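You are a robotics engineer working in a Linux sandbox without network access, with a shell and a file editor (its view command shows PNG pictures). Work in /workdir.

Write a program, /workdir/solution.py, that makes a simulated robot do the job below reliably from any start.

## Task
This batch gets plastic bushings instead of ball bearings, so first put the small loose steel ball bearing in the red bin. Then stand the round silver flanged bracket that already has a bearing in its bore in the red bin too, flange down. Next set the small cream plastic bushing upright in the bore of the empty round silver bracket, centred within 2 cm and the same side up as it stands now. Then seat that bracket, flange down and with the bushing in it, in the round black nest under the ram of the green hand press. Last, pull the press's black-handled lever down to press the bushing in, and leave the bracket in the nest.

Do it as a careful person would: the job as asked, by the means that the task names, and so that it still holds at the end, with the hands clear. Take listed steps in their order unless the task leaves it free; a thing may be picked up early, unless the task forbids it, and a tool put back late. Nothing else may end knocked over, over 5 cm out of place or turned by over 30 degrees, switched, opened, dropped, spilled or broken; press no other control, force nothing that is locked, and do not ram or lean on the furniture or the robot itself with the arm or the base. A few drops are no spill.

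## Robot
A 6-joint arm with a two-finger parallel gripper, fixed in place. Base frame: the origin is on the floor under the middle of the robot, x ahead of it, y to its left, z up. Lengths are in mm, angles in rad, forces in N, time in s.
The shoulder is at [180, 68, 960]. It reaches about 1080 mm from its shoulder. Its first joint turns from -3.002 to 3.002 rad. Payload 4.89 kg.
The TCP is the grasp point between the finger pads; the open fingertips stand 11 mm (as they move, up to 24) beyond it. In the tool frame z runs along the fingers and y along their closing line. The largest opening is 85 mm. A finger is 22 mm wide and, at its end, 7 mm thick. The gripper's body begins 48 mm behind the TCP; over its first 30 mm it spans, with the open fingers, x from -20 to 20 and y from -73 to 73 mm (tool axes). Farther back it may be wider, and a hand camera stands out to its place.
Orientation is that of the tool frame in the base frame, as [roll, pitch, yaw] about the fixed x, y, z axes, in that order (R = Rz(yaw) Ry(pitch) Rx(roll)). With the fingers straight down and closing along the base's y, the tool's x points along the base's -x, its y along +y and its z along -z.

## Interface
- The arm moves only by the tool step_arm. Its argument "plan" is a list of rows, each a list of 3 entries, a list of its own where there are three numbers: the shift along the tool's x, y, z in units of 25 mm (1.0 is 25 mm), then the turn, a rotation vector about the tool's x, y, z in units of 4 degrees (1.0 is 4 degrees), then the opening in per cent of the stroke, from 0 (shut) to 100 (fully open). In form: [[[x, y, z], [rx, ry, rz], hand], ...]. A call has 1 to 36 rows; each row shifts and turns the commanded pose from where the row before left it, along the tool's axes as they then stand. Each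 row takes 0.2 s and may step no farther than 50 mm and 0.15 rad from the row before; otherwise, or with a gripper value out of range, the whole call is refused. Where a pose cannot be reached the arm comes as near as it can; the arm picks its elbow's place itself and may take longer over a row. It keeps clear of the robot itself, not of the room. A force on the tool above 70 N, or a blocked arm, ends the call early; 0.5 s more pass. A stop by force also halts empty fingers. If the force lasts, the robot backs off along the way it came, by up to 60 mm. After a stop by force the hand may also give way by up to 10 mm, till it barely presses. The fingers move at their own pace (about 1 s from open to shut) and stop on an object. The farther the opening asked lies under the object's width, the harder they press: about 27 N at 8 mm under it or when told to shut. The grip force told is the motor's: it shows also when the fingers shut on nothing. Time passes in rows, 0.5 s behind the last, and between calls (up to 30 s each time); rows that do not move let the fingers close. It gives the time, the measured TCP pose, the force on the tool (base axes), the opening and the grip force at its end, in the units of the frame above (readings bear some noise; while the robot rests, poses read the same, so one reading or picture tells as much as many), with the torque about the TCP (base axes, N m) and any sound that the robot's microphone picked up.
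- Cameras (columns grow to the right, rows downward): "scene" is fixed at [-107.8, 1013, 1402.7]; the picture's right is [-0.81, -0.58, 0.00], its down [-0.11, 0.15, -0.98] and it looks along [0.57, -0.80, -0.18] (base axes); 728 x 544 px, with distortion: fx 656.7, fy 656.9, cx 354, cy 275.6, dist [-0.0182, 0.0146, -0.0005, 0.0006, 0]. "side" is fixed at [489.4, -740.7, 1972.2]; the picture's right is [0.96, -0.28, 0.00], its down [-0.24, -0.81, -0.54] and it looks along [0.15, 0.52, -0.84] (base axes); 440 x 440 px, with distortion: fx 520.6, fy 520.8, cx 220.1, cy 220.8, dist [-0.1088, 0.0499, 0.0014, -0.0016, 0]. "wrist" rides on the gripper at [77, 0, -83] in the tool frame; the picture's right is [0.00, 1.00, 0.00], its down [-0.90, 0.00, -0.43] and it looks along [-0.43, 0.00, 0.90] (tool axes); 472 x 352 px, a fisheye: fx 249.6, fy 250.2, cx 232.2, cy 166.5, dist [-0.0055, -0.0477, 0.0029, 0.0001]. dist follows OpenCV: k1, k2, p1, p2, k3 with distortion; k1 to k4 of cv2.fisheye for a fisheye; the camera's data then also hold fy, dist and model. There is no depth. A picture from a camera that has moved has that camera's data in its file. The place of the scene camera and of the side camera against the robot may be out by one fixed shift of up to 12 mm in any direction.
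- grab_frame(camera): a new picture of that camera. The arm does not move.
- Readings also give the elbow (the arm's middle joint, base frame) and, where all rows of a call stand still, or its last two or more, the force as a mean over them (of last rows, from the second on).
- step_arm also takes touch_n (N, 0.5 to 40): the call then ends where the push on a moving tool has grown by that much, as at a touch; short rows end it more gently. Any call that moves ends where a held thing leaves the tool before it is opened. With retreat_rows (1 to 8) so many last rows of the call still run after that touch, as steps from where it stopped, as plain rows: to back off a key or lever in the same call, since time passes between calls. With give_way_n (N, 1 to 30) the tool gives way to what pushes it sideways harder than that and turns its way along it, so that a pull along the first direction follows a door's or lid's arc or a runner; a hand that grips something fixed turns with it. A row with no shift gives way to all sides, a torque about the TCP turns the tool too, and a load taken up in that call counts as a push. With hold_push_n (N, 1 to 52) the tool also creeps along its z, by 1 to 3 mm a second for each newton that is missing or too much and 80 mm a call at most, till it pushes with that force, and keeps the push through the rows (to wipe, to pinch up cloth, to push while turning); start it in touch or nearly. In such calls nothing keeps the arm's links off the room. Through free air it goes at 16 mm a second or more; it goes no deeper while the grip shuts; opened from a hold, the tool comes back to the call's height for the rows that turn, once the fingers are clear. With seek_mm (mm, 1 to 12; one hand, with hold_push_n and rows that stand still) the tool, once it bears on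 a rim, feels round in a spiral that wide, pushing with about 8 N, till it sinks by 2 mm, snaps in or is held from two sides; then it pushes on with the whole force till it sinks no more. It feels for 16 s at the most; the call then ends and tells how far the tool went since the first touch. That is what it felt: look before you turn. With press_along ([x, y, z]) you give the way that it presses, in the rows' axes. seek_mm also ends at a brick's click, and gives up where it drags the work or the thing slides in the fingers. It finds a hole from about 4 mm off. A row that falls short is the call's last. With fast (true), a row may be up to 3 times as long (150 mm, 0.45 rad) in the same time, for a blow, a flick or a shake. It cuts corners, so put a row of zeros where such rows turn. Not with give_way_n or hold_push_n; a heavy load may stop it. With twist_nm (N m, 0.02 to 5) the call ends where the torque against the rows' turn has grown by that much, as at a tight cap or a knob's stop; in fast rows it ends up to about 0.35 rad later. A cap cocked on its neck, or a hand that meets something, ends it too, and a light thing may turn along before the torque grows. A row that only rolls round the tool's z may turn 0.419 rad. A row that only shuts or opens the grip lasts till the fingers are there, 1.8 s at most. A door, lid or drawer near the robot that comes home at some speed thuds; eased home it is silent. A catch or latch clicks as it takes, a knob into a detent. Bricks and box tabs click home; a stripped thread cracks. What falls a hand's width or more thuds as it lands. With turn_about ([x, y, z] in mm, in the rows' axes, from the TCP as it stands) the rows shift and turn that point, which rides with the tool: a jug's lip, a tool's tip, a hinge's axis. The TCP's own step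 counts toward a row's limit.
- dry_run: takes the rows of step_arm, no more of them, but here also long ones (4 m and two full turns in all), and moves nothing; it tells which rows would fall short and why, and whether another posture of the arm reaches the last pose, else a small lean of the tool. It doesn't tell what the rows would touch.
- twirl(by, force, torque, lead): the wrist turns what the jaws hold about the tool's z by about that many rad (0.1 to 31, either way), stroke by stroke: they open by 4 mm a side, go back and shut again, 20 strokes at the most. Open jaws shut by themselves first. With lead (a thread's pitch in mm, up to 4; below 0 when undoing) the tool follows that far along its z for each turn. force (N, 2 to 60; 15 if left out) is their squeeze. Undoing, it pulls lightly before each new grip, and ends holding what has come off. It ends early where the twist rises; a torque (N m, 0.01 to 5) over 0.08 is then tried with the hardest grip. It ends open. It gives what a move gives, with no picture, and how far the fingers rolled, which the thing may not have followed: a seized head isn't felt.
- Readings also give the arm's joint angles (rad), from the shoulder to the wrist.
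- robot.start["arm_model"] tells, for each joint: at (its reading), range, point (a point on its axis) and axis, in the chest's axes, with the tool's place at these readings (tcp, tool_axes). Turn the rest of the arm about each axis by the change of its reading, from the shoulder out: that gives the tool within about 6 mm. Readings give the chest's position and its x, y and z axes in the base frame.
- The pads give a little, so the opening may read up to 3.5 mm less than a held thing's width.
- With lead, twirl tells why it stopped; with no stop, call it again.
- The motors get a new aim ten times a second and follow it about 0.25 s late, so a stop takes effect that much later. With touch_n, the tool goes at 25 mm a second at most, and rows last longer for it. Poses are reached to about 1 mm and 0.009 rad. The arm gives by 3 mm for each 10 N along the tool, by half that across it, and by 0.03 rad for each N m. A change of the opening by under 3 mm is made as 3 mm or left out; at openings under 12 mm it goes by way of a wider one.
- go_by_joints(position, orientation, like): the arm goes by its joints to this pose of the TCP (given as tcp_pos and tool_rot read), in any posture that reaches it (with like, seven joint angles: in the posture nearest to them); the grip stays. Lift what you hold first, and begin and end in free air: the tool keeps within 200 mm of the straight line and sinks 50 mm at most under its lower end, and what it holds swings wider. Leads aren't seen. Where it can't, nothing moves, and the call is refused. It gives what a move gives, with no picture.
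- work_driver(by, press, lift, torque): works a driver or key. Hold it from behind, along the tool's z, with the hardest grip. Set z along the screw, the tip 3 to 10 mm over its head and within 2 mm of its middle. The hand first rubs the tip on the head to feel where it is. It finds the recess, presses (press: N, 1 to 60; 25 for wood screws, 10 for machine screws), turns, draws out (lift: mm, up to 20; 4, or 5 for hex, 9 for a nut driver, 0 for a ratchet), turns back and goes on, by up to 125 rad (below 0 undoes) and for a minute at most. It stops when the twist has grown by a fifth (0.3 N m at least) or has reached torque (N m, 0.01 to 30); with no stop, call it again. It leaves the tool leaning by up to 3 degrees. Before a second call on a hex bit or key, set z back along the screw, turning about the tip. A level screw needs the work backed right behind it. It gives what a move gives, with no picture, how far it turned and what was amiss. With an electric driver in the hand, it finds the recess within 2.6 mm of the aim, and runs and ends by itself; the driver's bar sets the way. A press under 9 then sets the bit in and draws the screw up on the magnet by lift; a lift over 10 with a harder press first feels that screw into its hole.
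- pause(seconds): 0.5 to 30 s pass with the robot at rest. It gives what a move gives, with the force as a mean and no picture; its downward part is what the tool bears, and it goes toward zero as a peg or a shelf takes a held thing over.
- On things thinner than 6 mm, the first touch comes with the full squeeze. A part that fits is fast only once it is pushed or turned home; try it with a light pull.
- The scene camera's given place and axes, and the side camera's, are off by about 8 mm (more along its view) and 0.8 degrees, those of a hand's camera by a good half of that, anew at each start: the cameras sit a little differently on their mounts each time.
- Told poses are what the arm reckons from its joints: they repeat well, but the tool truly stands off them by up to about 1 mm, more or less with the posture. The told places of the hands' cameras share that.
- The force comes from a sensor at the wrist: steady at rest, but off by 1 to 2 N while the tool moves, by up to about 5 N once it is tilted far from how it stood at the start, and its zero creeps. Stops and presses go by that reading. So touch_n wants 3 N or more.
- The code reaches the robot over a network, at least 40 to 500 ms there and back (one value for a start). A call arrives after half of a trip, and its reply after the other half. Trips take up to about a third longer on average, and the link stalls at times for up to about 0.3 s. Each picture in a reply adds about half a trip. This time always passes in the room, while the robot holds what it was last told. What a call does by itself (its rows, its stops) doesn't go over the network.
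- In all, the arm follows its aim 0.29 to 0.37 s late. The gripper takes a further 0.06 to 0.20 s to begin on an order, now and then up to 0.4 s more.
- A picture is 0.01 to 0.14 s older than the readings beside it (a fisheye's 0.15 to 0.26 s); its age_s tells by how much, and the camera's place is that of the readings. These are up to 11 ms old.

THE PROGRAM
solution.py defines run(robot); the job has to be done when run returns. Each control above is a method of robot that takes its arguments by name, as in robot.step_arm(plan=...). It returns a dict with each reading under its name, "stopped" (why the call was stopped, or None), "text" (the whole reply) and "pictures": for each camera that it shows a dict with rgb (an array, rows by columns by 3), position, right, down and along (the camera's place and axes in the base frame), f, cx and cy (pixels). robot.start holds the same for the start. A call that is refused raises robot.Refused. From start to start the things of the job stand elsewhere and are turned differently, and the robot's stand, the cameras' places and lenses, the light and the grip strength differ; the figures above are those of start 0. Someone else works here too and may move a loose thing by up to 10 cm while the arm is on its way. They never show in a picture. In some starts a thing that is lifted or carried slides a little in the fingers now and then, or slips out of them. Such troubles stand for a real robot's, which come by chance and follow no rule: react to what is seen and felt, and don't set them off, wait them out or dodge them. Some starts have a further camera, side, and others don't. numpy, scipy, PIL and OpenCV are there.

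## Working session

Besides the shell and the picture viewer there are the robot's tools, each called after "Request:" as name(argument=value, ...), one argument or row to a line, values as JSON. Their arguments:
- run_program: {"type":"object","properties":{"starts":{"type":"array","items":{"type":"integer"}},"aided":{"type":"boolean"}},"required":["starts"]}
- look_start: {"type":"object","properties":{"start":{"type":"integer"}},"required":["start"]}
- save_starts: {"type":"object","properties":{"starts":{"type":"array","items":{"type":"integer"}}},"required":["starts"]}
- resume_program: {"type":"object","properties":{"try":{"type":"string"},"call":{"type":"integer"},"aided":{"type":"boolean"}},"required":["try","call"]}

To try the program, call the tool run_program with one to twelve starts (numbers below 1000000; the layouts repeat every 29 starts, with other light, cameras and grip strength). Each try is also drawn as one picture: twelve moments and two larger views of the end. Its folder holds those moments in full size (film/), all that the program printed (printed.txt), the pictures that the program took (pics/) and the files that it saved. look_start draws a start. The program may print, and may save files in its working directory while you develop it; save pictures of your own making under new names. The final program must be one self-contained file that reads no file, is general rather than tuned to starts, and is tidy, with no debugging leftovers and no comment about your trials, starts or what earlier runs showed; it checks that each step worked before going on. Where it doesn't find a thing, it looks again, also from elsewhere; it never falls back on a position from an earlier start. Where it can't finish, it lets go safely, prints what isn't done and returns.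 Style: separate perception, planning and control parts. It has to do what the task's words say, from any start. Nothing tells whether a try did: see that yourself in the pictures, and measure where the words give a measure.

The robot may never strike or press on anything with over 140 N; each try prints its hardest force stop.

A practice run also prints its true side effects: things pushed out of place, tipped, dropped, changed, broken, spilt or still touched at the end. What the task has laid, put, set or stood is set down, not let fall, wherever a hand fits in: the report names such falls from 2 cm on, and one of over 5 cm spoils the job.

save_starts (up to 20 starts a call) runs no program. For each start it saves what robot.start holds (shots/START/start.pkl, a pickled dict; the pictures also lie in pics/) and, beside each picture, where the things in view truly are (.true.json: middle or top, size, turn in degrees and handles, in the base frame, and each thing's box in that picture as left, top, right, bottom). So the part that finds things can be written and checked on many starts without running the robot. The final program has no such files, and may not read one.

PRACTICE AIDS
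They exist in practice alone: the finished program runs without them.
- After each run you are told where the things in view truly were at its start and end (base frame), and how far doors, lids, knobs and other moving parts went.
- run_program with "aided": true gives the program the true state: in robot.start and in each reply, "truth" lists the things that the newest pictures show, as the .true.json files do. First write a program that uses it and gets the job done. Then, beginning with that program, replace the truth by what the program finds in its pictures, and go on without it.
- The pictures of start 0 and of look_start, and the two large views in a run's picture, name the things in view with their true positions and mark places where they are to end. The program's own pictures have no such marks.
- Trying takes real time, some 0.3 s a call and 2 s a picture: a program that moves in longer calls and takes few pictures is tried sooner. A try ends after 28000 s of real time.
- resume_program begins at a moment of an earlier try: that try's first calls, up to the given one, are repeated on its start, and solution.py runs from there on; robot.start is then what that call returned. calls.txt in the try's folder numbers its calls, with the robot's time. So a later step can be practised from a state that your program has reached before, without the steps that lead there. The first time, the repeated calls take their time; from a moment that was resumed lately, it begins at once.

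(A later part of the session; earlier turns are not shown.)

```bash
cd /workdir; ls; cat src/a_geometry.py
```

```text
S.npy
cal_1.npy
cal_11.npy
cal_19.npy
cal_29.npy
cal_6.npy
cal_8.npy
cals.pkl
dev.py
explib.py
fing.py
fing2.py
mont.py
pics
runs
sfm.py
shots
solution.py
src
start0
summ.py
t_plan.py
v
"""Change a hand press station over from ball bearings to plastic bushings.

The loose bearing and the loaded bracket go in the red bin, the bushing goes in the empty
bracket, that bracket goes in the press's nest, and the lever is pulled.

The file has four parts: shapes, perception, planning and control. Lengths are in mm and angles
in rad, in the robot's base frame. The press's own frame has its origin on the floor under the
nest, its first axis pointing into the bench and its second axis to the left.
"""
from dataclasses import dataclass, field

import cv2
import numpy as np
from scipy.optimize import least_squares
from scipy.spatial.transform import Rotation


class Trouble(Exception):
    """A step cannot go on as planned."""


# ======================================================================================
# Shapes
# ======================================================================================

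DEG = np.pi / 180
UP = np.array([0.0, 0.0, 1.0])

BENCH_Z = 750.0
BENCH_DEPTH = (-90.0, 280.0)
BENCH_LENGTH = (-480.0, 915.0)
PRESS_BASE_Z = 785.0
NEST_Z, NEST_RADIUS, NEST_RIM = 800.0, 48.0, 6.0
LEVER_PIVOT = np.array([30.0, -55.0, 1100.0])
LEVER_LEAN, LEVER_TRAVEL = 10 * DEG, 100 * DEG
HANDLE_REACH, HANDLE_RADIUS = 260.0, 14.0
BIN_OUTER, BIN_INNER = np.array([106.0, 76.0]), np.array([96.0, 66.0])
BIN_FLOOR_Z, BIN_RIM_Z = 753.0, 825.0
TAPE_RADIUS, TAPE_TOP_Z = 53.0, 847.0
BOSS_HEIGHT, BORE_FLOOR = 16.0, 4.0

# Fixed things in the press's frame: spans along its three axes, and the corner radius.
PRESS_BLOCKS = [
    ((-80, 160), (-80, 80), (BENCH_Z, PRESS_BASE_Z), 5),      # base
    ((-70, -54), (-70, -54), (PRESS_BASE_Z, 795), 8),         # bolt
    ((-70, -54), (54, 70), (PRESS_BASE_Z, 795), 8),           # bolt
    ((-48, 48), (-48, 48), (PRESS_BASE_Z, NEST_Z), 48),       # nest
    ((78, 134), (-28, 28), (PRESS_BASE_Z, 842), 28),          # collar
    ((87, 125), (-19, 19), (842, 1216), 19),                  # column
    ((-11, 11), (-11, 11), (855, 1196), 11),                  # ram
    ((-32, 152), (-34, 34), (1050, 1152), 5),                 # head
    ((8, 52), (-70, -30), (1078, 1122), 0),                   # lever hub
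]
LEVER_BLOCKS = [
    ((22, 58), (-62, -48), (1100, 1210), 0),
    ((40, 76), (-62, -48), (1210, 1300), 0),
    ((50, 98), (-70, -40), (1300, 1406), 0),
]
SHELF_BLOCKS = [
    ((115, 900), (-460, 765), (1248, 1288), 0),               # board
    ((115, 900), (700, 765), (1198, 1250), 0),                # side beam
    ((115, 900), (-460, -395), (1198, 1250), 0),              # side beam
    ((180, 900), (-450, 740), (1288, 1490), 0),               # instruments
    ((156, 210), (660, 715), (BENCH_Z, 1250), 0),             # leg
    ((156, 210), (-410, -355), (BENCH_Z, 1250), 0),           # leg
    ((345, 900), (-900, 1400), (BENCH_Z, 800), 0),            # goods on the conveyor
]


@dataclass(frozen=True)
class Kind:
    """A kind of loose part, and how the fingers take it."""
    label: str
    radius: float
    height: float
    widths: tuple        # the range of openings that mean it is held
    opening: float       # opening of the fingers around it
    tip_height: float    # height of the fingertips over its foot


BEARING = Kind("ball bearing", 11.0, 8.0, (18.5, 24.0), 34.0, 2.0)
LOADED = Kind("loaded bracket", 24.0, 22.0, (25.5, 33.5), 42.0, 6.0)
BUSHING = Kind("bushing", 10.0, 16.0, (16.0, 22.0), 32.0, 8.0)
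EMPTY = Kind("empty bracket", 24.0, 16.0, (25.5, 33.5), 42.0, 6.0)
KINDS = (BEARING, LOADED, BUSHING, EMPTY)


def unit(vectors):
    return vectors / np.maximum(np.linalg.norm(vectors, axis=-1, keepdims=True), 1e-9)


def wrap(angle):
    return (angle + np.pi) % (2 * np.pi) - np.pi


def turn_z(angle):
    return Rotation.from_rotvec(angle * UP).as_matrix()


@dataclass
class Frame:
    """A place and a turn on the floor plan; heights are those of the base frame."""
    x: float
    y: float
    yaw: float

    @property
    def origin(self):
        return np.array([self.x, self.y, 0.0])

    def to_base(self, points):
        return np.asarray(points, float) @ turn_z(self.yaw).T + self.origin

    def to_local(self, points):
        return (np.asarray(points, float) - self.origin) @ turn_z(self.yaw)


@dataclass
class Scene:
    """What is known of the work place. Parts are kept as the middle of their foot."""
    press: Frame = None
    bin: Frame = None
    tape: Frame = None
    parts: dict = field(default_factory=dict)
```

```bash
cd /workdir; cat src/c_planning.py; cat t_plan.py
```

```text
# ======================================================================================
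# Planning
# ======================================================================================
# A pose is [x, y, z, heading, tilt, roll] of the TCP. With no tilt the fingers point down;
# a tilt leans them forward along the heading, with the camera trailing below; the roll turns
# the tool about its own axis. Paths run straight in these six numbers, so that a held part
# stays upright between two poses of equal tilt.

FINGERS_DOWN = np.diag([-1.0, 1.0, -1.0])
STROKE = 85.0
TRAVEL_MARGIN = 16.0     # room kept around the robot on its way
WORK_MARGIN = 3.0        # room kept around the hand at a part
HOVER = 34.0             # height of the last look over a grasp
NEST_TILT = 45 * DEG     # keeps the hand clear of both the bench and the ram


def make_pose(position, heading, tilt=0.0, roll=0.0):
    return np.array([*position, heading, tilt, roll], float)


def shifted(pose, shift):
    return pose + np.concatenate([shift, np.zeros(3)])


def tool_axes(poses):
    poses = np.asarray(poses)
    angles = poses[..., 3:] * [1, -1, -1]
    return Rotation.from_euler("ZYZ", angles).as_matrix() @ FINGERS_DOWN


def poses_from_axes(positions, axes):
    """Poses for a run of well tilted tool frames, with no jumps in their angles."""
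    heading, tilt, roll = Rotation.from_matrix(axes @ FINGERS_DOWN).as_euler("ZYZ").T
    angles = np.column_stack([wrap(heading + np.pi), tilt, wrap(np.pi - roll)])
    return np.hstack([positions, np.unwrap(angles, axis=0)])


def sample_path(corners, stride, turn):
    """Poses along a path, at most a stride and a turn apart."""
    poses = [corners[0]]
    for start, end in zip(corners, corners[1:]):
        change = end - start
        count = max(np.linalg.norm(change[:3]) / stride, np.abs(change[3:]).sum() / turn, 1)
        poses.extend(np.linspace(start, end, int(np.ceil(count)) + 1)[1:])
    return np.array(poses)


def fingertip_reach(opening):
    """How far the fingertips stand beyond the TCP; the fingers swing on parallel links."""
    return np.sqrt(57.15 ** 2 - (opening / 2 - 5.7) ** 2) - 33.25


def grip_point(kind, tilt):
    """Where the middle of a held part's foot lies, in the tool's frame."""
    corner = 10.0 * np.clip(tilt / (30 * DEG), -1, 1)
    lowest = np.array([corner, 0.0, fingertip_reach(np.mean(kind.widths))])
    rise = kind.tip_height + (11.0 - abs(corner)) * abs(np.sin(tilt))
    return lowest + rise * np.array([np.sin(tilt), 0.0, np.cos(tilt)])


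def pose_holding(foot, heading, tilt, in_hand):
    """The pose that puts a part, lying at in_hand in the tool's frame, on a given spot."""
    pose = make_pose(foot, heading, tilt)
    return shifted(pose, -tool_axes(pose) @ in_hand)


def hand_spheres(opening):
    """Spheres [x, y, z, radius] that fill the hand, in the tool's frame."""
    gap, tip = opening / 2, fingertip_reach(opening)
    side = [(x, gap + 3.5, tip - back, 3.5)
            for x in (-8, -2.7, 2.7, 8) for back in (3.2, 8, 14, 20, 27, 34)]
    side += [(0, gap + 6.5, tip - back, 7) for back in (14, 22, 31)]
    knuckle = np.linspace((gap + 7.5, tip - 47), (12.7, -82), 4)
    side += [(x, y, z, 8) for x in (-12, 0, 12) for y, z in knuckle]
    link = np.linspace((gap + 26, tip - 50), (55 + 0.11 * opening, -66 - 0.3 * opening), 6)
    side += [(x, y, z, 7.5) for x in (-7, 7) for y, z in [*link, (gap + 17, tip - 48)]]
    side += [(0, 16, -63, 16), (0, 28, -82, 16), (-45, 8, -97, 12), (-45, 8, -116, 12),
             (83, 5, -102, 20), (25, 10, -108, 12), (10, 25, -108, 12), (-10, 25, -108, 12)]
    middle = [(55, 0, -120, 12)] + [(0, 0, z, 40) for z in (-125, -150, -175, -200)]
    return np.vstack([side, np.array(side) * [1, -1, 1, 1], middle])


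def part_spheres(kind, tilt, in_hand):
    """Spheres that fill a held part, in the tool's frame."""
    angles = np.arange(12) * 30 * DEG
    ring = np.column_stack([np.cos(angles), np.sin(angles), np.zeros(12)])
    points = np.vstack([ring * (kind.radius - 4) + 4 * UP, ring * 6 + (kind.height - 4) * UP])
    points = points @ tool_axes(make_pose(np.zeros(3), 0.0, tilt)) + in_hand
    return np.column_stack([points, np.full(len(points), 4.0)])


def placed_blocks(frame, blocks):
    """Upright blocks as rows of [middle, half sizes, corner radius, yaw]."""
    rows = []
    for *spans, corner in blocks:
        spans = np.array(spans, float)
        rows.append([*frame.to_base(spans.mean(1)), *np.ptp(spans, axis=1) / 2, corner, frame.yaw])
    return rows


def post(place, radius, bottom, top):
    return [place[0], place[1], (bottom + top) / 2, radius, radius, (top - bottom) / 2, radius, 0]


def obstacles(scene, without=(), lever=True):
    """Everything that stands on or over the bench, but for the parts named."""
    rows = placed_blocks(scene.press, PRESS_BLOCKS + SHELF_BLOCKS + LEVER_BLOCKS * lever)
    if scene.bin:
        (long, wide), (inner_long, inner_wide) = BIN_OUTER, BIN_INNER
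        height = (BENCH_Z, BIN_RIM_Z)
        rows += placed_blocks(scene.bin, [
            ((-long, long), (inner_wide, wide), height, 0),
            ((-long, long), (-wide, -inner_wide), height, 0),
            ((inner_long, long), (-wide, wide), height, 0),
            ((-long, -inner_long), (-wide, wide), height, 0)])
    if scene.tape:
        rows.append(post(scene.tape.origin, TAPE_RADIUS + 2, BENCH_Z, TAPE_TOP_Z))
    for kind, foot in scene.parts.items():
        if kind not in without:
            rows.append(post(foot, kind.radius, foot[2], foot[2] + min(kind.height, 8)))
            rows.append(post(foot, min(kind.radius, 16), foot[2], foot[2] + kind.height))
    return np.array(rows)


def distance_to_blocks(centres, radii, blocks, horizon=60.0):
    """The least gap between each set of spheres and the blocks, counted up to a horizon."""
    gaps = np.full(centres.shape[:2], horizon)
    for x, y, z, half_x, half_y, half_z, corner, yaw in blocks:
        over = np.abs(centres[..., 2] - z) - half_z
        near = over - radii < gaps
        cos, sin = np.cos(yaw), np.sin(yaw)
        dx, dy, over = centres[..., 0][near] - x, centres[..., 1][near] - y, over[near]
        along = np.abs(cos * dx + sin * dy) - half_x + corner
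        across = np.abs(cos * dy - sin * dx) - half_y + corner
        beside = (np.hypot(np.maximum(along, 0), np.maximum(across, 0))
                  + np.minimum(np.maximum(along, across), 0) - corner)
        gap = (np.hypot(np.maximum(beside, 0), np.maximum(over, 0))
               + np.minimum(np.maximum(beside, over), 0))
        gaps[near] = np.minimum(gaps[near], gap - np.broadcast_to(radii, near.shape)[near])
    return gaps.min(1)


class Kinematics:
    """The arm in the posture it starts in: elbow up, wrist beside the forearm."""

    def __init__(self, start):
        model = start["arm_model"]
        base, shoulder, _, elbow, wrist, knuckle, flange = np.array(model["point"], float)
        sideways, outward = np.array(model["axis"][1]), -np.array(model["axis"][5])
        self.base = np.array(start["chest position"]) + base
        self.upper_arm = np.linalg.norm(np.cross(elbow - shoulder, sideways))
        self.forearm = np.linalg.norm(np.cross(wrist - elbow, sideways))
        self.offsets = [(point - base) @ sideways for point in (shoulder, elbow, knuckle)]
        self.wrist_link = (flange - knuckle) @ outward
        self.tool_length = (model["tcp"] - knuckle) @ np.array(model["tool_axes"][2])
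        self.limits = np.delete(np.array(model["range"]), 2, axis=0) + [0.12, -0.12]
        self.limits[2, 0] = 0.3                      # elbow short of stretched
        self.limits[4] = 0.35, np.pi - 0.35          # wrist short of its singular line

    def solve(self, poses):
        """Joint angles, whether they are allowed, and spheres that fill the arm's links."""
        axes = tool_axes(poses)
        centre = poses[:, :3] - self.tool_length * axes[:, :, 2] - self.base
        spread = self.offsets[2] / np.maximum(np.hypot(centre[:, 0], centre[:, 1]), 1e-6)
        swing = wrap(np.arctan2(centre[:, 1], centre[:, 0]) - np.arcsin(np.minimum(spread, 1)))
        radial = np.column_stack([np.cos(swing), np.sin(swing), np.zeros(len(swing))])
        sideways = np.cross(UP, radial)
        outward = unit(np.cross(axes[:, :, 2], sideways))
        knuckle = centre - self.wrist_link * outward
        out, high = (knuckle * radial).sum(1), knuckle[:, 2]
        fold = ((out ** 2 + high ** 2 - self.upper_arm ** 2 - self.forearm ** 2)
                / (2 * self.upper_arm * self.forearm))
        bend = np.arccos(np.clip(fold, -1, 1))
        lean = np.arctan2(out, high) - np.arctan2(
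            self.forearm * np.sin(bend), self.upper_arm + self.forearm * np.cos(bend))
        pitch = np.arctan2(-outward[:, 2], (outward * radial).sum(1))
        joints = np.column_stack([
            swing, lean, bend, wrap(lean + bend - pitch - 1.8) + 1.8,
            np.arccos(np.clip((axes[:, :, 2] * sideways).sum(1), -1, 1)),
            np.arctan2(-(axes[:, :, 1] * outward).sum(1), -(axes[:, :, 0] * outward).sum(1))])
        allowed = ((joints > self.limits[:, 0]) & (joints < self.limits[:, 1])).all(1)
        allowed &= spread < 0.7

        upper = self.upper_arm * (np.sin(lean)[:, None] * radial + np.cos(lean)[:, None] * UP)
        shoulder, elbow = self.offsets[0] * sideways, upper + self.offsets[1] * sideways
        wrist = knuckle + (self.offsets[1] - self.offsets[2]) * sideways
        links = [(shoulder + upper / 2, shoulder + upper, 4, 68), (elbow, elbow, 1, 68),
                 (elbow, wrist, 10, 50), (wrist - 12 * sideways, knuckle + 8 * sideways, 5, 50),
                 (knuckle - 14 * outward, centre, 4, 48),
                 (centre - 14 * axes[:, :, 2], centre + 20 * axes[:, :, 2], 2, 48)]
        centres = np.concatenate([np.linspace(a, b, n, axis=1) for a, b, n, _ in links], axis=1)
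        radii = np.concatenate([np.full(n, radius) for _, _, n, radius in links])
        return joints, allowed, centres + self.base, radii

    def unwound(self, pose, like):
        """The same pose, its angles chosen so that the last joint need not pass its stop."""
        joints = self.solve(np.array([pose, like]))[0]
        pose = pose.copy()
        pose[5] = like[5] + wrap(pose[5] - like[5])
        wound = [q[5] - q[0] + p[3] - p[5] for q, p in zip(joints, (pose, like))]
        pose[3] -= 2 * np.pi * np.round((wound[0] - wound[1]) / (2 * np.pi))
        return pose

    def bearing_of(self, point):
        """The heading that points from the robot to a place."""
        return np.arctan2(point[1] - self.base[1], point[0] - self.base[0])


class Planner:
    """Chooses grasps, places and ways that the arm reaches with room to spare."""

    def __init__(self, kinematics, scene):
        self.arm, self.scene = kinematics, scene
        self.random = np.random.default_rng(0)

    def room(self, poses, spheres, blocks, floor=None):
        """The least gap around the robot at each pose; far below zero where out of reach."""
        poses = np.atleast_2d(poses)
        gaps = np.full(len(poses), -1000.0)
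        _, allowed, links, link_radii = self.arm.solve(poses)
        for chosen in np.array_split(np.flatnonzero(allowed), 1 + allowed.sum() // 400):
            if not len(chosen):
                continue
            hand = (poses[chosen, None, :3]
                    + spheres[:, :3] @ tool_axes(poses[chosen]).transpose(0, 2, 1))
            centres = np.concatenate([hand, links[chosen]], axis=1)
            radii = np.concatenate([spheres[:, 3], link_radii])
            gap = distance_to_blocks(centres, radii, blocks)
            to_forearm = np.linalg.norm(hand[:, ::6, None] - links[chosen, None, :13], axis=3)
            gap = np.minimum(gap, to_forearm.min((1, 2)) - 80)
            over_bench = centres[..., 2] - radii - BENCH_Z
            if floor is None:
                over_bench = over_bench[:, radii > 10]
            gaps[chosen] = np.minimum(gap, over_bench.min(1) + (floor or 0.0))
        return gaps

    def room_along(self, corners, spheres, blocks, floor=None):
        poses = sample_path(corners, 12.0, 0.08)
        if len(poses) > 1 and np.abs(np.diff(self.arm.solve(poses)[0], axis=0)).max() > 0.45:
            return -1000.0
        return self.room(poses, spheres, blocks, floor).min()

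    def room_in_descent(self, poses, spheres, blocks, heights):
        """The least gap on the way straight down to each pose."""
        gaps = self.room(poses, spheres, blocks)
        for height in heights:
            open_ = gaps > 0
            if open_.any():
                above = shifted(poses[open_], height * UP)
                gaps[open_] = np.minimum(gaps[open_], self.room(above, spheres, blocks))
        return gaps

    def merit(self, poses, gaps, enough=14.0):
        """Favours room, then an upright hand, a bent elbow and an unwound wrist."""
        joints = self.arm.solve(poses)[0]
        merit = (np.minimum(gaps, enough) - 0.12 * np.abs(poses[:, 4]) / DEG
                 - 14 * np.maximum(0.65 - joints[:, 2], 0) - 0.7 * np.abs(joints[:, 5]))
        return np.where(gaps >= WORK_MARGIN, merit, -np.inf)

    # ---- ways ----

    def lifted_clear(self, pose, spheres, blocks):
        """The lowest pose straight over this one that has room to travel."""
        stack = np.array([shifted(pose, height * UP) for height in np.arange(0, 170, 8.0)])
        gaps = self.room(stack, spheres, blocks, floor=0.0)
        blocked = np.flatnonzero(gaps < min(gaps[0], WORK_MARGIN) - 2)
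        gaps = np.minimum(gaps[:blocked[0]] if len(blocked) else gaps, TRAVEL_MARGIN + 3)
        best = int(np.argmax(gaps))
        return stack[best], gaps[best]

    def way(self, start, goal, spheres, blocks):
        """Corners of a free path from one pose to another."""
        goal = self.arm.unwound(goal, start)
        first, first_gap = self.lifted_clear(start, spheres, blocks)
        last, last_gap = self.lifted_clear(goal, spheres, blocks)
        if last_gap < WORK_MARGIN:
            raise Trouble("the place is out of reach")
        margin = min(TRAVEL_MARGIN, first_gap - 1, last_gap - 1)
        for detours in (self.plain_detours(first, last), self.random_detours(first, last)):
            for between in sorted(detours, key=lambda via: self.length([first, *via, last])):
                if between and self.room(np.array(between), spheres, blocks, 0.0).min() < margin:
                    continue
                if self.room_along([first, *between, last], spheres, blocks, 0.0) >= margin:
                    return [start, first, *between, last, goal]
        raise Trouble("no free way was found")

    @staticmethod
    def length(corners):
        steps = np.diff(corners, axis=0)
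        return np.linalg.norm(steps[:, :3], axis=1).sum() + 12 * (np.abs(steps).sum(1) > 1).sum()

    def plain_detours(self, first, last):
        """Ways that rise, draw back from the press and the shelf, or do both."""
        press = self.scene.press

        def moved(pose, height, depth):
            u, v, z = press.to_local(pose[:3])
            return make_pose(press.to_base([min(u, depth), v, max(z, height)]), *pose[3:])

        yield []
        for height in (0, 835, 865, 895, 930, 980):
            for depth in (np.inf, 40, -40, -120, -200, -280):
                rise, sink = moved(first, height, np.inf), moved(last, height, np.inf)
                out, back = moved(first, height, depth), moved(last, height, depth)
                yield from ([rise, out, back, sink], [rise, out, sink], [rise, back, sink])

    def random_detours(self, first, last):
        for _ in range(250):
            between = [first + share * (last - first) for share in np.sort(self.random.random(2))]
            for pose in between:
                pose[:4] += self.random.normal([0, 0, 60, 0], [130, 130, 80, 0.4])
            yield between

    # ---- grasps and places ----

    def best_headings(self, kind, foot, tilt, in_hand=None, without=()):
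        """Poses that hold a part on a spot with a given tilt, and their merits."""
        in_hand = grip_point(kind, tilt) if in_hand is None else in_hand
        headings = self.arm.bearing_of(foot) + np.arange(-180, 180, 7.5) * DEG
        poses = np.array([pose_holding(foot, heading, tilt, in_hand) for heading in headings])
        blocks = obstacles(self.scene, without=(kind, *without))
        gaps = self.room_in_descent(poses, hand_spheres(kind.opening), blocks, (15, HOVER, 60, 95))
        return poses, self.merit(poses, gaps)

    def bin_places(self, kind, tilt, in_hand=None, keep_off=()):
        """Spots in the bin for a part held with a given tilt: poses, merits and the spots."""
        in_hand = grip_point(kind, tilt) if in_hand is None else in_hand
        span = BIN_INNER - kind.radius - 12
        spots = self.scene.bin.to_base([(u, v, BIN_FLOOR_Z)
                                        for u in np.linspace(-span[0], span[0], 7)
                                        for v in np.linspace(-span[1], span[1], 5)])
        for other in keep_off:
            spots = spots[np.linalg.norm(spots - other, axis=1) > 48]
        headings = self.scene.bin.yaw + np.arange(0, 360, 15) * DEG
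        turned = np.array([pose_holding(np.zeros(3), h, tilt, in_hand) for h in headings])
        spots = np.repeat(spots, len(turned), axis=0)
        poses = np.tile(turned, (len(spots) // len(turned), 1))
        poses[:, :3] += spots
        spheres = np.vstack([hand_spheres(kind.opening), part_spheres(kind, tilt, in_hand)])
        blocks = obstacles(self.scene, without=(kind,))
        gaps = self.room_in_descent(poses, spheres, blocks, (40, 95))
        return poses, self.merit(poses, gaps, enough=18.0), spots

    def grasp(self, kind, merit_of_place, tilts=(0, 8, 15, 22, -8, -15, -22, 30, -30)):
        """The grasp that does best over both taking the part and setting it down."""
        best, best_merit = None, -np.inf
        for tilt in np.array(tilts) * DEG:
            poses, merits = self.best_headings(kind, self.scene.parts[kind], tilt)
            if merits.max() > best_merit:
                merit = min(merits.max(), merit_of_place(tilt))
                if merit > best_merit:
                    best, best_merit = poses[np.argmax(merits)], merit
        if best is None:
            raise Trouble(f"the hand has no room to take the {kind.label}")
        return best

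    def free_spots(self, kind):
        """Open places on the bench, in front of the shelf, the roomiest first."""
        spots = self.scene.press.to_base([(u, v, BENCH_Z) for u in (-30, 10, 50)
                                          for v in range(150, 620, 30)])
        blocks = obstacles(self.scene, without=(kind,))
        gaps = distance_to_blocks(spots[:, None] + 6 * UP, np.zeros(1), blocks, horizon=110.0)
        away = np.linalg.norm(spots - self.scene.parts.get(kind, spots[0]), axis=1)
        order = np.argsort(0.03 * away - gaps)
        return spots[order][gaps[order] > kind.radius + 15]

    def nest_approach(self, in_hand):
        """Poses before the press, over the nest and seated in it, for the held bracket."""
        press = self.scene.press
        spheres = hand_spheres(EMPTY.opening)
        blocks = obstacles(self.scene, without=(EMPTY, BUSHING))
        best, best_merit = None, -np.inf
        for offset in np.arange(-60, 31, 10) * DEG:
            heading = press.yaw + offset
            seated = pose_holding(press.to_base([0, 0, NEST_Z]), heading, NEST_TILT, in_hand)
            over = shifted(seated, (NEST_RIM + 7) * UP)
            before = shifted(over, turn_z(heading) @ [-125, 0, 8])
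            gap = self.room_along([before, over, seated], spheres, blocks)
            merit = self.merit(seated[None], np.array([gap]))[0] - 3 * abs(offset)
            if merit > best_merit:
                best, best_merit = (before, over, seated), merit
        if best is None:
            raise Trouble("the hand cannot reach the nest")
        return best

    def lever_arc(self, angles, slant, flip):
        """Poses that follow the handle, with one finger before it and one behind."""
        press = self.scene.press
        swings = Rotation.from_rotvec(np.outer(LEVER_LEAN - angles, [0, 1, 0])).as_matrix()
        pointing = np.array([0.0, -np.sin(slant), -np.cos(slant)])
        closing = np.array([flip, 0.0, 0.0])
        grip = np.column_stack([np.cross(closing, pointing), closing, pointing])
        positions = press.to_base(LEVER_PIVOT + swings @ (HANDLE_REACH * UP - 4 * pointing))
        return poses_from_axes(positions, turn_z(press.yaw) @ swings @ grip)

    def lever_grip(self):
        """The slant of the hand to the handle, and its side up, that suit the whole pull."""
        blocks, spheres = obstacles(self.scene, lever=False), hand_spheres(60.0)
        best, best_merit = None, -np.inf
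        for slant in np.arange(40, 121, 10) * DEG:
            for flip in (1, -1):
                arc = self.lever_arc(np.linspace(0, LEVER_TRAVEL, 11), slant, flip)
                corners = [backed_off(arc[0], 75), *arc]
                joints = self.arm.solve(np.array(corners))[0]
                merit = (min(self.room_along(corners, spheres, blocks), 30)
                         + 25 * np.sin(joints[:, 4]).min() - 3 * np.abs(joints[:, 5]).max()
                         - 8 * abs(slant - 75 * DEG))
                if merit > max(best_merit, 0) and self.room_along(corners, spheres, blocks) > 8:
                    best, best_merit = (slant, flip), merit
        if best is None:
            raise Trouble("the arm cannot follow the lever")
        return best

    def viewpoint(self, target, distance, opening, prefer=None, steep=28 * DEG):
        """A pose from which the hand camera has a clear view down on a place."""
        prefer = self.scene.press.yaw if prefer is None else prefer
        poses, costs = [], []
        for offset in np.arange(-150, 151, 15) * DEG:
            for slope in steep + np.array([-20, -10, 0, 10, 20]) * DEG:
                for tilt in (0.0, 15 * DEG):
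                    pose = make_pose(target, prefer + offset, tilt)
                    eye = turn_z(pose[3]) @ [-np.sin(slope), 0, np.cos(slope)] * distance
                    if -8 * DEG < slope - tilt < 40 * DEG:
                        poses.append(shifted(pose, eye - tool_axes(pose) @ HAND_CAMERA))
                        costs.append(abs(offset) + 2 * abs(slope - steep) + tilt)
        poses, blocks = np.array(poses), obstacles(self.scene)
        gaps = self.room(poses, hand_spheres(opening), blocks, floor=0.0)
        eyes = poses[:, :3] + tool_axes(poses) @ HAND_CAMERA
        sight = np.linspace(target + 4 * UP, eyes, 30, axis=1)[:, 1:]
        tall = blocks[blocks[:, 2] + blocks[:, 5] > BENCH_Z + 30]
        hidden = np.maximum(26 - distance_to_blocks(sight, np.zeros(1), tall), 0)
        costs = np.where(gaps > TRAVEL_MARGIN + 4, np.array(costs) + 0.15 * hidden, np.inf)
        if np.isinf(costs.min()):
            raise Trouble("no place to look from")
        return poses[np.argmin(costs)]


def backed_off(pose, distance):
    return shifted(pose, -distance * tool_axes(pose)[:, 2])


import dev,time,sys,pickle
exec(open('src/a_geometry.py').read()); HAND_CAMERA=np.array([76.85,0,-82.97]); exec(open('src/c_planning.py').read())
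np.set_printoptions(suppress=True,precision=2,linewidth=170)
def scene_of(i):
    T=dev.truth(i); R,o=dev.frame(i); s=Scene(); s.press=Frame(o[0],o[1],np.arctan2(R[1,0],R[0,0]))
    b=T['red reject bin']; s.bin=Frame(*b['centre'][:2],b['yaw']*DEG); s.tape=Frame(*s.press.to_base([30,-200 if i%29==16 else -170,0])[:2],0)
    for k,n in zip(KINDS,('ball bearing','loaded bearing bracket','drive coupling','bearing bracket')): s.parts[k]=np.array([*T[n]['centre'][:2],750.])
    return s
if __name__=='__main__':
    st=dev.load(0); K=Kinematics(st); print({k:v for k,v in vars(K).items() if k!='limits'})
    print(K.solve(np.array([make_pose(st['tcp_pos'],0),make_pose([682.4,-434.6,1339.9],0,60*DEG)]))[0],st['joint angles'],[-1.037,0.281,1.222,2.227,0.73,-0.703])
    for i in range(29):
        t0=time.time(); st=dev.load(i); s=scene_of(i); P=Planner(Kinematics(st),s); cur=make_pose(st['tcp_pos'],0); out=[]
        def d(p,k): return '(h%d t%d g%d)'%(wrap(p[3]-s.press.yaw)/DEG,round(p[4]/DEG),P.room(p,hand_spheres(k.opening),obstacles(s,(k,EMPTY) if k is BUSHING else (k,)))[0])
        def go(p,sp,wo=(),**k):
            global cur
            w=P.way(cur,p,sp,obstacles(s,wo,**k)); out.append('w%d'%(P.length(w)-np.linalg.norm(cur[:3]-p[:3]))); cur=w[-1]
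        try:
            go(make_pose(s.press.to_base([-300,120,1200]),s.press.yaw),hand_spheres(85))
            for k in (BEARING,LOADED):
                g=P.grasp(k,lambda t:P.bin_places(k,t)[1].max()); go(shifted(g,HOVER*UP),hand_spheres(k.opening),(k,)); out.append(d(g,k))
                ps,m,sp=P.bin_places(k,g[4]); j=m.argmax(); go(shifted(ps[j],95*UP),np.vstack([hand_spheres(28),part_spheres(k,g[4],grip_point(k,g[4]))]),(k,)); s.parts[k]=sp[j]; out.append(d(ps[j],k))
            k=BUSHING; b=s.parts[EMPTY]+7*UP
            g=P.grasp(k,lambda t:P.best_headings(k,b,t,without=(EMPTY,))[1].max()); go(shifted(g,HOVER*UP),hand_spheres(k.opening),(k,)); out.append(d(g,k)); del s.parts[k]
            ps,m=P.best_headings(k,b,g[4],without=(EMPTY,)); out.append(d(ps[m.argmax()],k))
            k=EMPTY; g=P.grasp(k,lambda t:100,tilts=(45,)); go(shifted(g,HOVER*UP),hand_spheres(k.opening),(k,)); out.append(d(g,k))
            a=P.nest_approach(grip_point(k,g[4])); go(a[0],np.vstack([hand_spheres(28),part_spheres(k,g[4],grip_point(k,g[4]))]),(k,)); out.append(d(a[2],k))
            sl,fl=P.lever_grip(); arc=P.lever_arc(np.linspace(0,LEVER_TRAVEL,11),sl,fl); go(backed_off(arc[0],75),hand_spheres(60)); out.append('lever %d %d g%d'%(round(sl/DEG),fl,P.room_along(arc,hand_spheres(60),obstacles(s,lever=False))))
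        except Trouble as e: out.append('TROUBLE '+str(e))
        print(i,' '.join(out),'%.0fs'%(time.time()-t0),flush=True)
```

```bash
cd /workdir; cat dev.py; cat explib.py; cat fing2.py
```

```text
import pickle, json, glob, numpy as np, cv2
def load(i): return pickle.load(open(f'shots/{i}/start.pkl','rb'))
def truth(i):
    T={}
    for f in glob.glob(f'shots/{i}/pics/*.true.json'):
        for t in json.load(open(f))['things']:
            T[t['name']+('_top' if 'top' in t else '')]=t
    return T
def frame(i):
    T=truth(i); n=np.array(T['line press nest_top']['top']); a=np.radians(T['line press nest_top']['yaw']+90)
    R=np.array([[np.cos(a),-np.sin(a),0],[np.sin(a),np.cos(a),0],[0,0,1]])
    return R,np.array([n[0],n[1],0.])
def K(p): return np.array([[p['f'],0,p['cx']],[0,p['fy'],p['cy']],[0,0,1.]])
def Rc(p): return np.array([p['right'],p['down'],p['along']])
def proj(p,P):
    P=np.atleast_2d(np.asarray(P,float)); c=(P-np.array(p['position']))@Rc(p).T
    if p['model']=='fisheye':
        r=np.hypot(c[:,0],c[:,1]); th=np.arctan2(r,c[:,2]); k=p['dist']
        d=th*(1+k[0]*th**2+k[1]*th**4+k[2]*th**6+k[3]*th**8)/np.maximum(r,1e-9)
        return np.c_[p['cx']+p['f']*d*c[:,0],p['cy']+p['fy']*d*c[:,1]]
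    return cv2.projectPoints(c,np.zeros(3),np.zeros(3),K(p),np.array(p['dist'],float))[0][:,0]
def ray(p,uv):
    uv=np.array(uv,float).reshape(-1,1,2)
    if p['model']=='fisheye': n=cv2.fisheye.undistortPoints(uv,K(p),np.array(p['dist'],float))[:,0]
    else: n=cv2.undistortPoints(uv,K(p),np.array(p['dist'],float))[:,0]
    d=np.c_[n,np.ones(len(n))]@Rc(p); return d/np.linalg.norm(d,axis=1,keepdims=True)
def inroom(i,p):
    R,o=frame(i); q=dict(p); q['position']=R.T@(np.array(p['position'])-o)
    for k in('right','down','along'): q[k]=R.T@np.array(p[k])
    return q
def tri(obs):
    A=np.zeros((3,3));b=np.zeros(3)
    for p,uv in obs:
        d=ray(p,uv)[0]; M=np.eye(3)-np.outer(d,d); A+=M; b+=M@p['position']
    X=np.linalg.solve(A,b); return X.round(0),[np.round(proj(p,X)[0]-uv,1).tolist() for p,uv in obs]
def pk(run,n):
    r=pickle.load(open(f'runs/{run}/{n}.pkl','rb')); return list(r['pictures'].values())[0]
def grid(ims,cols,out,s=1):
    ims=[cv2.resize(np.ascontiguousarray(i[:,:,::-1]),None,fx=s,fy=s,interpolation=cv2.INTER_CUBIC) for i in ims]
    while len(ims)%cols: ims.append(np.zeros_like(ims[0]))
    cv2.imwrite(out,np.vstack([np.hstack(ims[k:k+cols]) for k in range(0,len(ims),cols)]))
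def planeview(p,o,ex,ey,xr,yr,s,step=20,img=None):
    xs=np.arange(xr[0],xr[1],1/s); ys=np.arange(yr[0],yr[1],1/s)
    X,Y=np.meshgrid(xs,ys); P=np.array(o,float)+X.reshape(-1,1)*np.array(ex)+Y.reshape(-1,1)*np.array(ey)
    uv=proj(p,P).astype(np.float32).reshape(*X.shape,2)
    im=cv2.remap(p['rgb'] if img is None else img,uv[...,0],uv[...,1],cv2.INTER_CUBIC)
    if step:
        for x in range(-2000,2000,step):
            if xr[0]<=x<xr[1]:
                c=int((x-xr[0])*s); im[::4,c]=(255,255,0); cv2.putText(im,str(x),(c+1,10),0,0.35,(255,0,0),1)
            if yr[0]<=x<yr[1]:
                c=int((x-yr[0])*s); im[c,::4]=(255,255,0); cv2.putText(im,str(x),(0,c-1),0,0.35,(255,0,0),1)
    return im
from scipy.spatial.transform import Rotation as Rot
def corr(p,x):
    q=dict(p); R=Rc(p); q['position']=np.array(p['position'])+R.T@x[:3]
    R2=Rot.from_rotvec(np.radians(x[3:6])).as_matrix().T@R
    q['right'],q['down'],q['along']=R2; return q
def intool(run,n):
    r=pickle.load(open(f'runs/{run}/{n}.pkl','rb')); p=r['pictures']['wrist']; t,R,w=r['pose']; q=dict(p)
    q['position']=R.T@(np.array(p['position'])-t)
    for k in('right','down','along'): q[k]=R.T@np.array(p[k])
    return q
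def cv(i,k): return inroom(i,corr(pk(f'007_start{i}','c%02d'%k),np.load(f'cal_{i}.npy')))
def gam(im,g=.7): return (255*(im/255.)**g).astype(np.uint8)
import numpy as np, pickle
from scipy.spatial.transform import Rotation as Rot
def orient(heading, tilt):
    return Rot.from_euler('z',heading,degrees=True).as_matrix()@Rot.from_euler('y',-tilt,degrees=True).as_matrix()@np.diag([-1.,1,-1])
class Arm:
    def __init__(s,robot):
        s.r=robot; s.last=robot.start; s.grip=min(100,robot.start['gripper_width']/.85); s.cp=s.p; s.cR=s.R
        if robot.start['grasp_force']>10: s.grip=0
    @property
    def p(s): return np.array(s.last['tcp_pos'],float)
    @property
    def R(s): return Rot.from_euler('xyz',s.last['tool_rot']).as_matrix()
    def path(s,poses,grip=None,step=40,still=1,**kw):
        if grip is not None: s.grip=grip
        rows=[]
        for p,R in poses:
            p0,R0=s.cp,s.cR; R=R0 if R is None else R
            rv=Rot.from_matrix(R0.T@R).as_rotvec(); d=np.array(p,float)-p0
            n=int(max(1,np.ceil(np.linalg.norm(d)/step),np.ceil(np.linalg.norm(rv)/0.13)))
            for i in range(n):
                Ri=R0@Rot.from_rotvec(rv*i/n).as_matrix()
                rows.append([(Ri.T@d/n/25).tolist(),(np.degrees(rv)/n/4).tolist(),s.grip])
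            s.cp,s.cR=np.array(p,float),R
        rows+=[[[0,0,0],[0,0,0],s.grip]]*still
        while rows:
            s.last=s.r.step_arm(plan=rows[:36],**kw); rows=rows[36:]
            if s.last['stopped']: s.cp=s.p; break
        L=s.last
        print('go',np.round(p,1),'->',L['tcp_pos'],'re',np.round(Rot.from_matrix(R.T@s.R).as_rotvec(),3),'F',L['ft_force'],'w',L['gripper_width'],(L['stopped'] or '')[:70],'t',L['t'],[k for k in L if 'sound' in k or 'hear' in k])
        return L
    def go(s,p,R=None,**k): return s.path([(p,R)],**k)
    def hand(s,g):
        s.grip=g; s.last=L=s.r.step_arm(plan=[[[0,0,0],[0,0,0],g]]); print('hand',g,L['tcp_pos'],L['gripper_width'],L['ft_force'],L['stopped'])
    def snap(s,name,cam='wrist'):
        r=s.r.grab_frame(camera=cam); r['pose']=(s.p,s.R,s.last['gripper_width']); pickle.dump(r,open(name+'.pkl','wb')); return r
def tr(r): 
    T={}
    for t in r['truth']: T.setdefault(t['name']+('_top' if 'top' in t else '')+('_in' if 'moves' in t and 'ball' in t['name'] else ''),t)
    return T
def show(r,*names):
    for t in r['truth']:
        if any(n in t['name'] for n in names): print('    T',{k:v for k,v in t.items() if k not in('box','size')})
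from fing import *
from scipy.sparse import lil_matrix
from scipy.optimize._numdiff import approx_derivative,group_columns
def build(D,S):
    S0=S.copy(); T=S0[:,1]-S0[:,0]; T/=np.linalg.norm(T,axis=1,keepdims=True)
    for it in range(4):
        O=[]
        for d in D:
            d[3],o,s=refine(d[1],d[2],d[3],S,d[4],d[5],reaches=(2.5,1.5) if it else (3,)); O.append(o)
        def f(v):
            Sx=v[:S.size].reshape(S.shape); X=v[S.size:].reshape(-1,6); dS=Sx-S0
            return np.concatenate([np.r_[w*((px(d[1],x,Sx)[0]-e)*n).sum(1)/.3,(x-d[4])/d[5]] for d,x,(e,n,w) in zip(D,X,O)]+[dS.ravel()/4,(dS*T[:,None]).sum(2).ravel()/.02,(dS[:,1]-dS[:,0])[:,0]/.3])
        m=len(S)*12+6; v=np.r_[S.ravel(),np.concatenate([d[3] for d in D])]; N=len(f(v))
        sp=lil_matrix((N,len(v)),dtype=int); sp[:,:S.size]=1
        for k in range(len(D)): sp[k*m:(k+1)*m,S.size+6*k:S.size+6*k+6]=1
        gr=group_columns(sp); edge=np.zeros(N,bool); edge[:m*len(D)]=np.tile(np.arange(m)<m-6,len(D))
        for k in range(5):
            r=f(v); J=approx_derivative(f,v,method='2-point',abs_step=1e-4,sparsity=(sp,gr)).toarray(); w=np.where(edge,1/(1+r**2/2),1); v=v-np.linalg.solve(J.T@(J*w[:,None]),J.T@(w*r))
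        S=v[:S.size].reshape(S.shape)
        for d,x in zip(D,v[S.size:].reshape(-1,6)): d[3]=x
        R=f(v)[:m*len(D)].reshape(len(D),m)[:,:-6]*.3
        print(it,np.sqrt((R**2).mean()),np.sqrt((R**2).reshape(len(D),2,-1,6).mean((0,1,3))), np.mean([o[2] for o in O],0).reshape(2,-1,6).mean((0,2)))
    print(S.round(1).tolist()); print(np.sqrt((R**2).mean(1))); return S
def draw(D,S):
    ims=[]
    for d in D:
        im=cv2.resize(np.clip((np.exp(d[2])-25)*2,0,255).astype(np.uint8),None,fx=2,fy=2); im=np.dstack([im]*3); u,n=px(d[1],d[3],S)
        for a,b in zip(u,n): cv2.line(im,tuple((a*2+.5).round().astype(int)),tuple((a*2+.5+b*5).round().astype(int)),(255,0,0))
        ims.append(im[370:])
    grid(ims,2,'v/a.png')
if __name__=='__main__':
    D=[]
    for i in (1,6,19,29,8,11):
        V=[pk(f'007_start{i}','c%02d'%k) for k in range(17)]; p=nominal(V[0]); g=gray(np.mean([v['rgb'] for v in V],0)); x=np.load(f'cal_{i}.npy')
        D.append([i,p,g,x.copy(),x,np.array([.3,.4,.3,.07,.07,.05])])
    draw(D,S); import shutil; shutil.copy('v/a.png','v/b.png')
    S=build(D,S); np.save('S.npy',S); draw(D,S)
    for d in D:
        x,o,s=refine(d[1],d[2],d[3],S); p=d[1]
        print(d[0],d[4],x-d[4],'   px err',[ (proj(corr(p,x),P)-proj(corr(p,d[4]),P))[0].round(2) for P in ([0,0,30],[0,0,80],[0,0,300])])
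```

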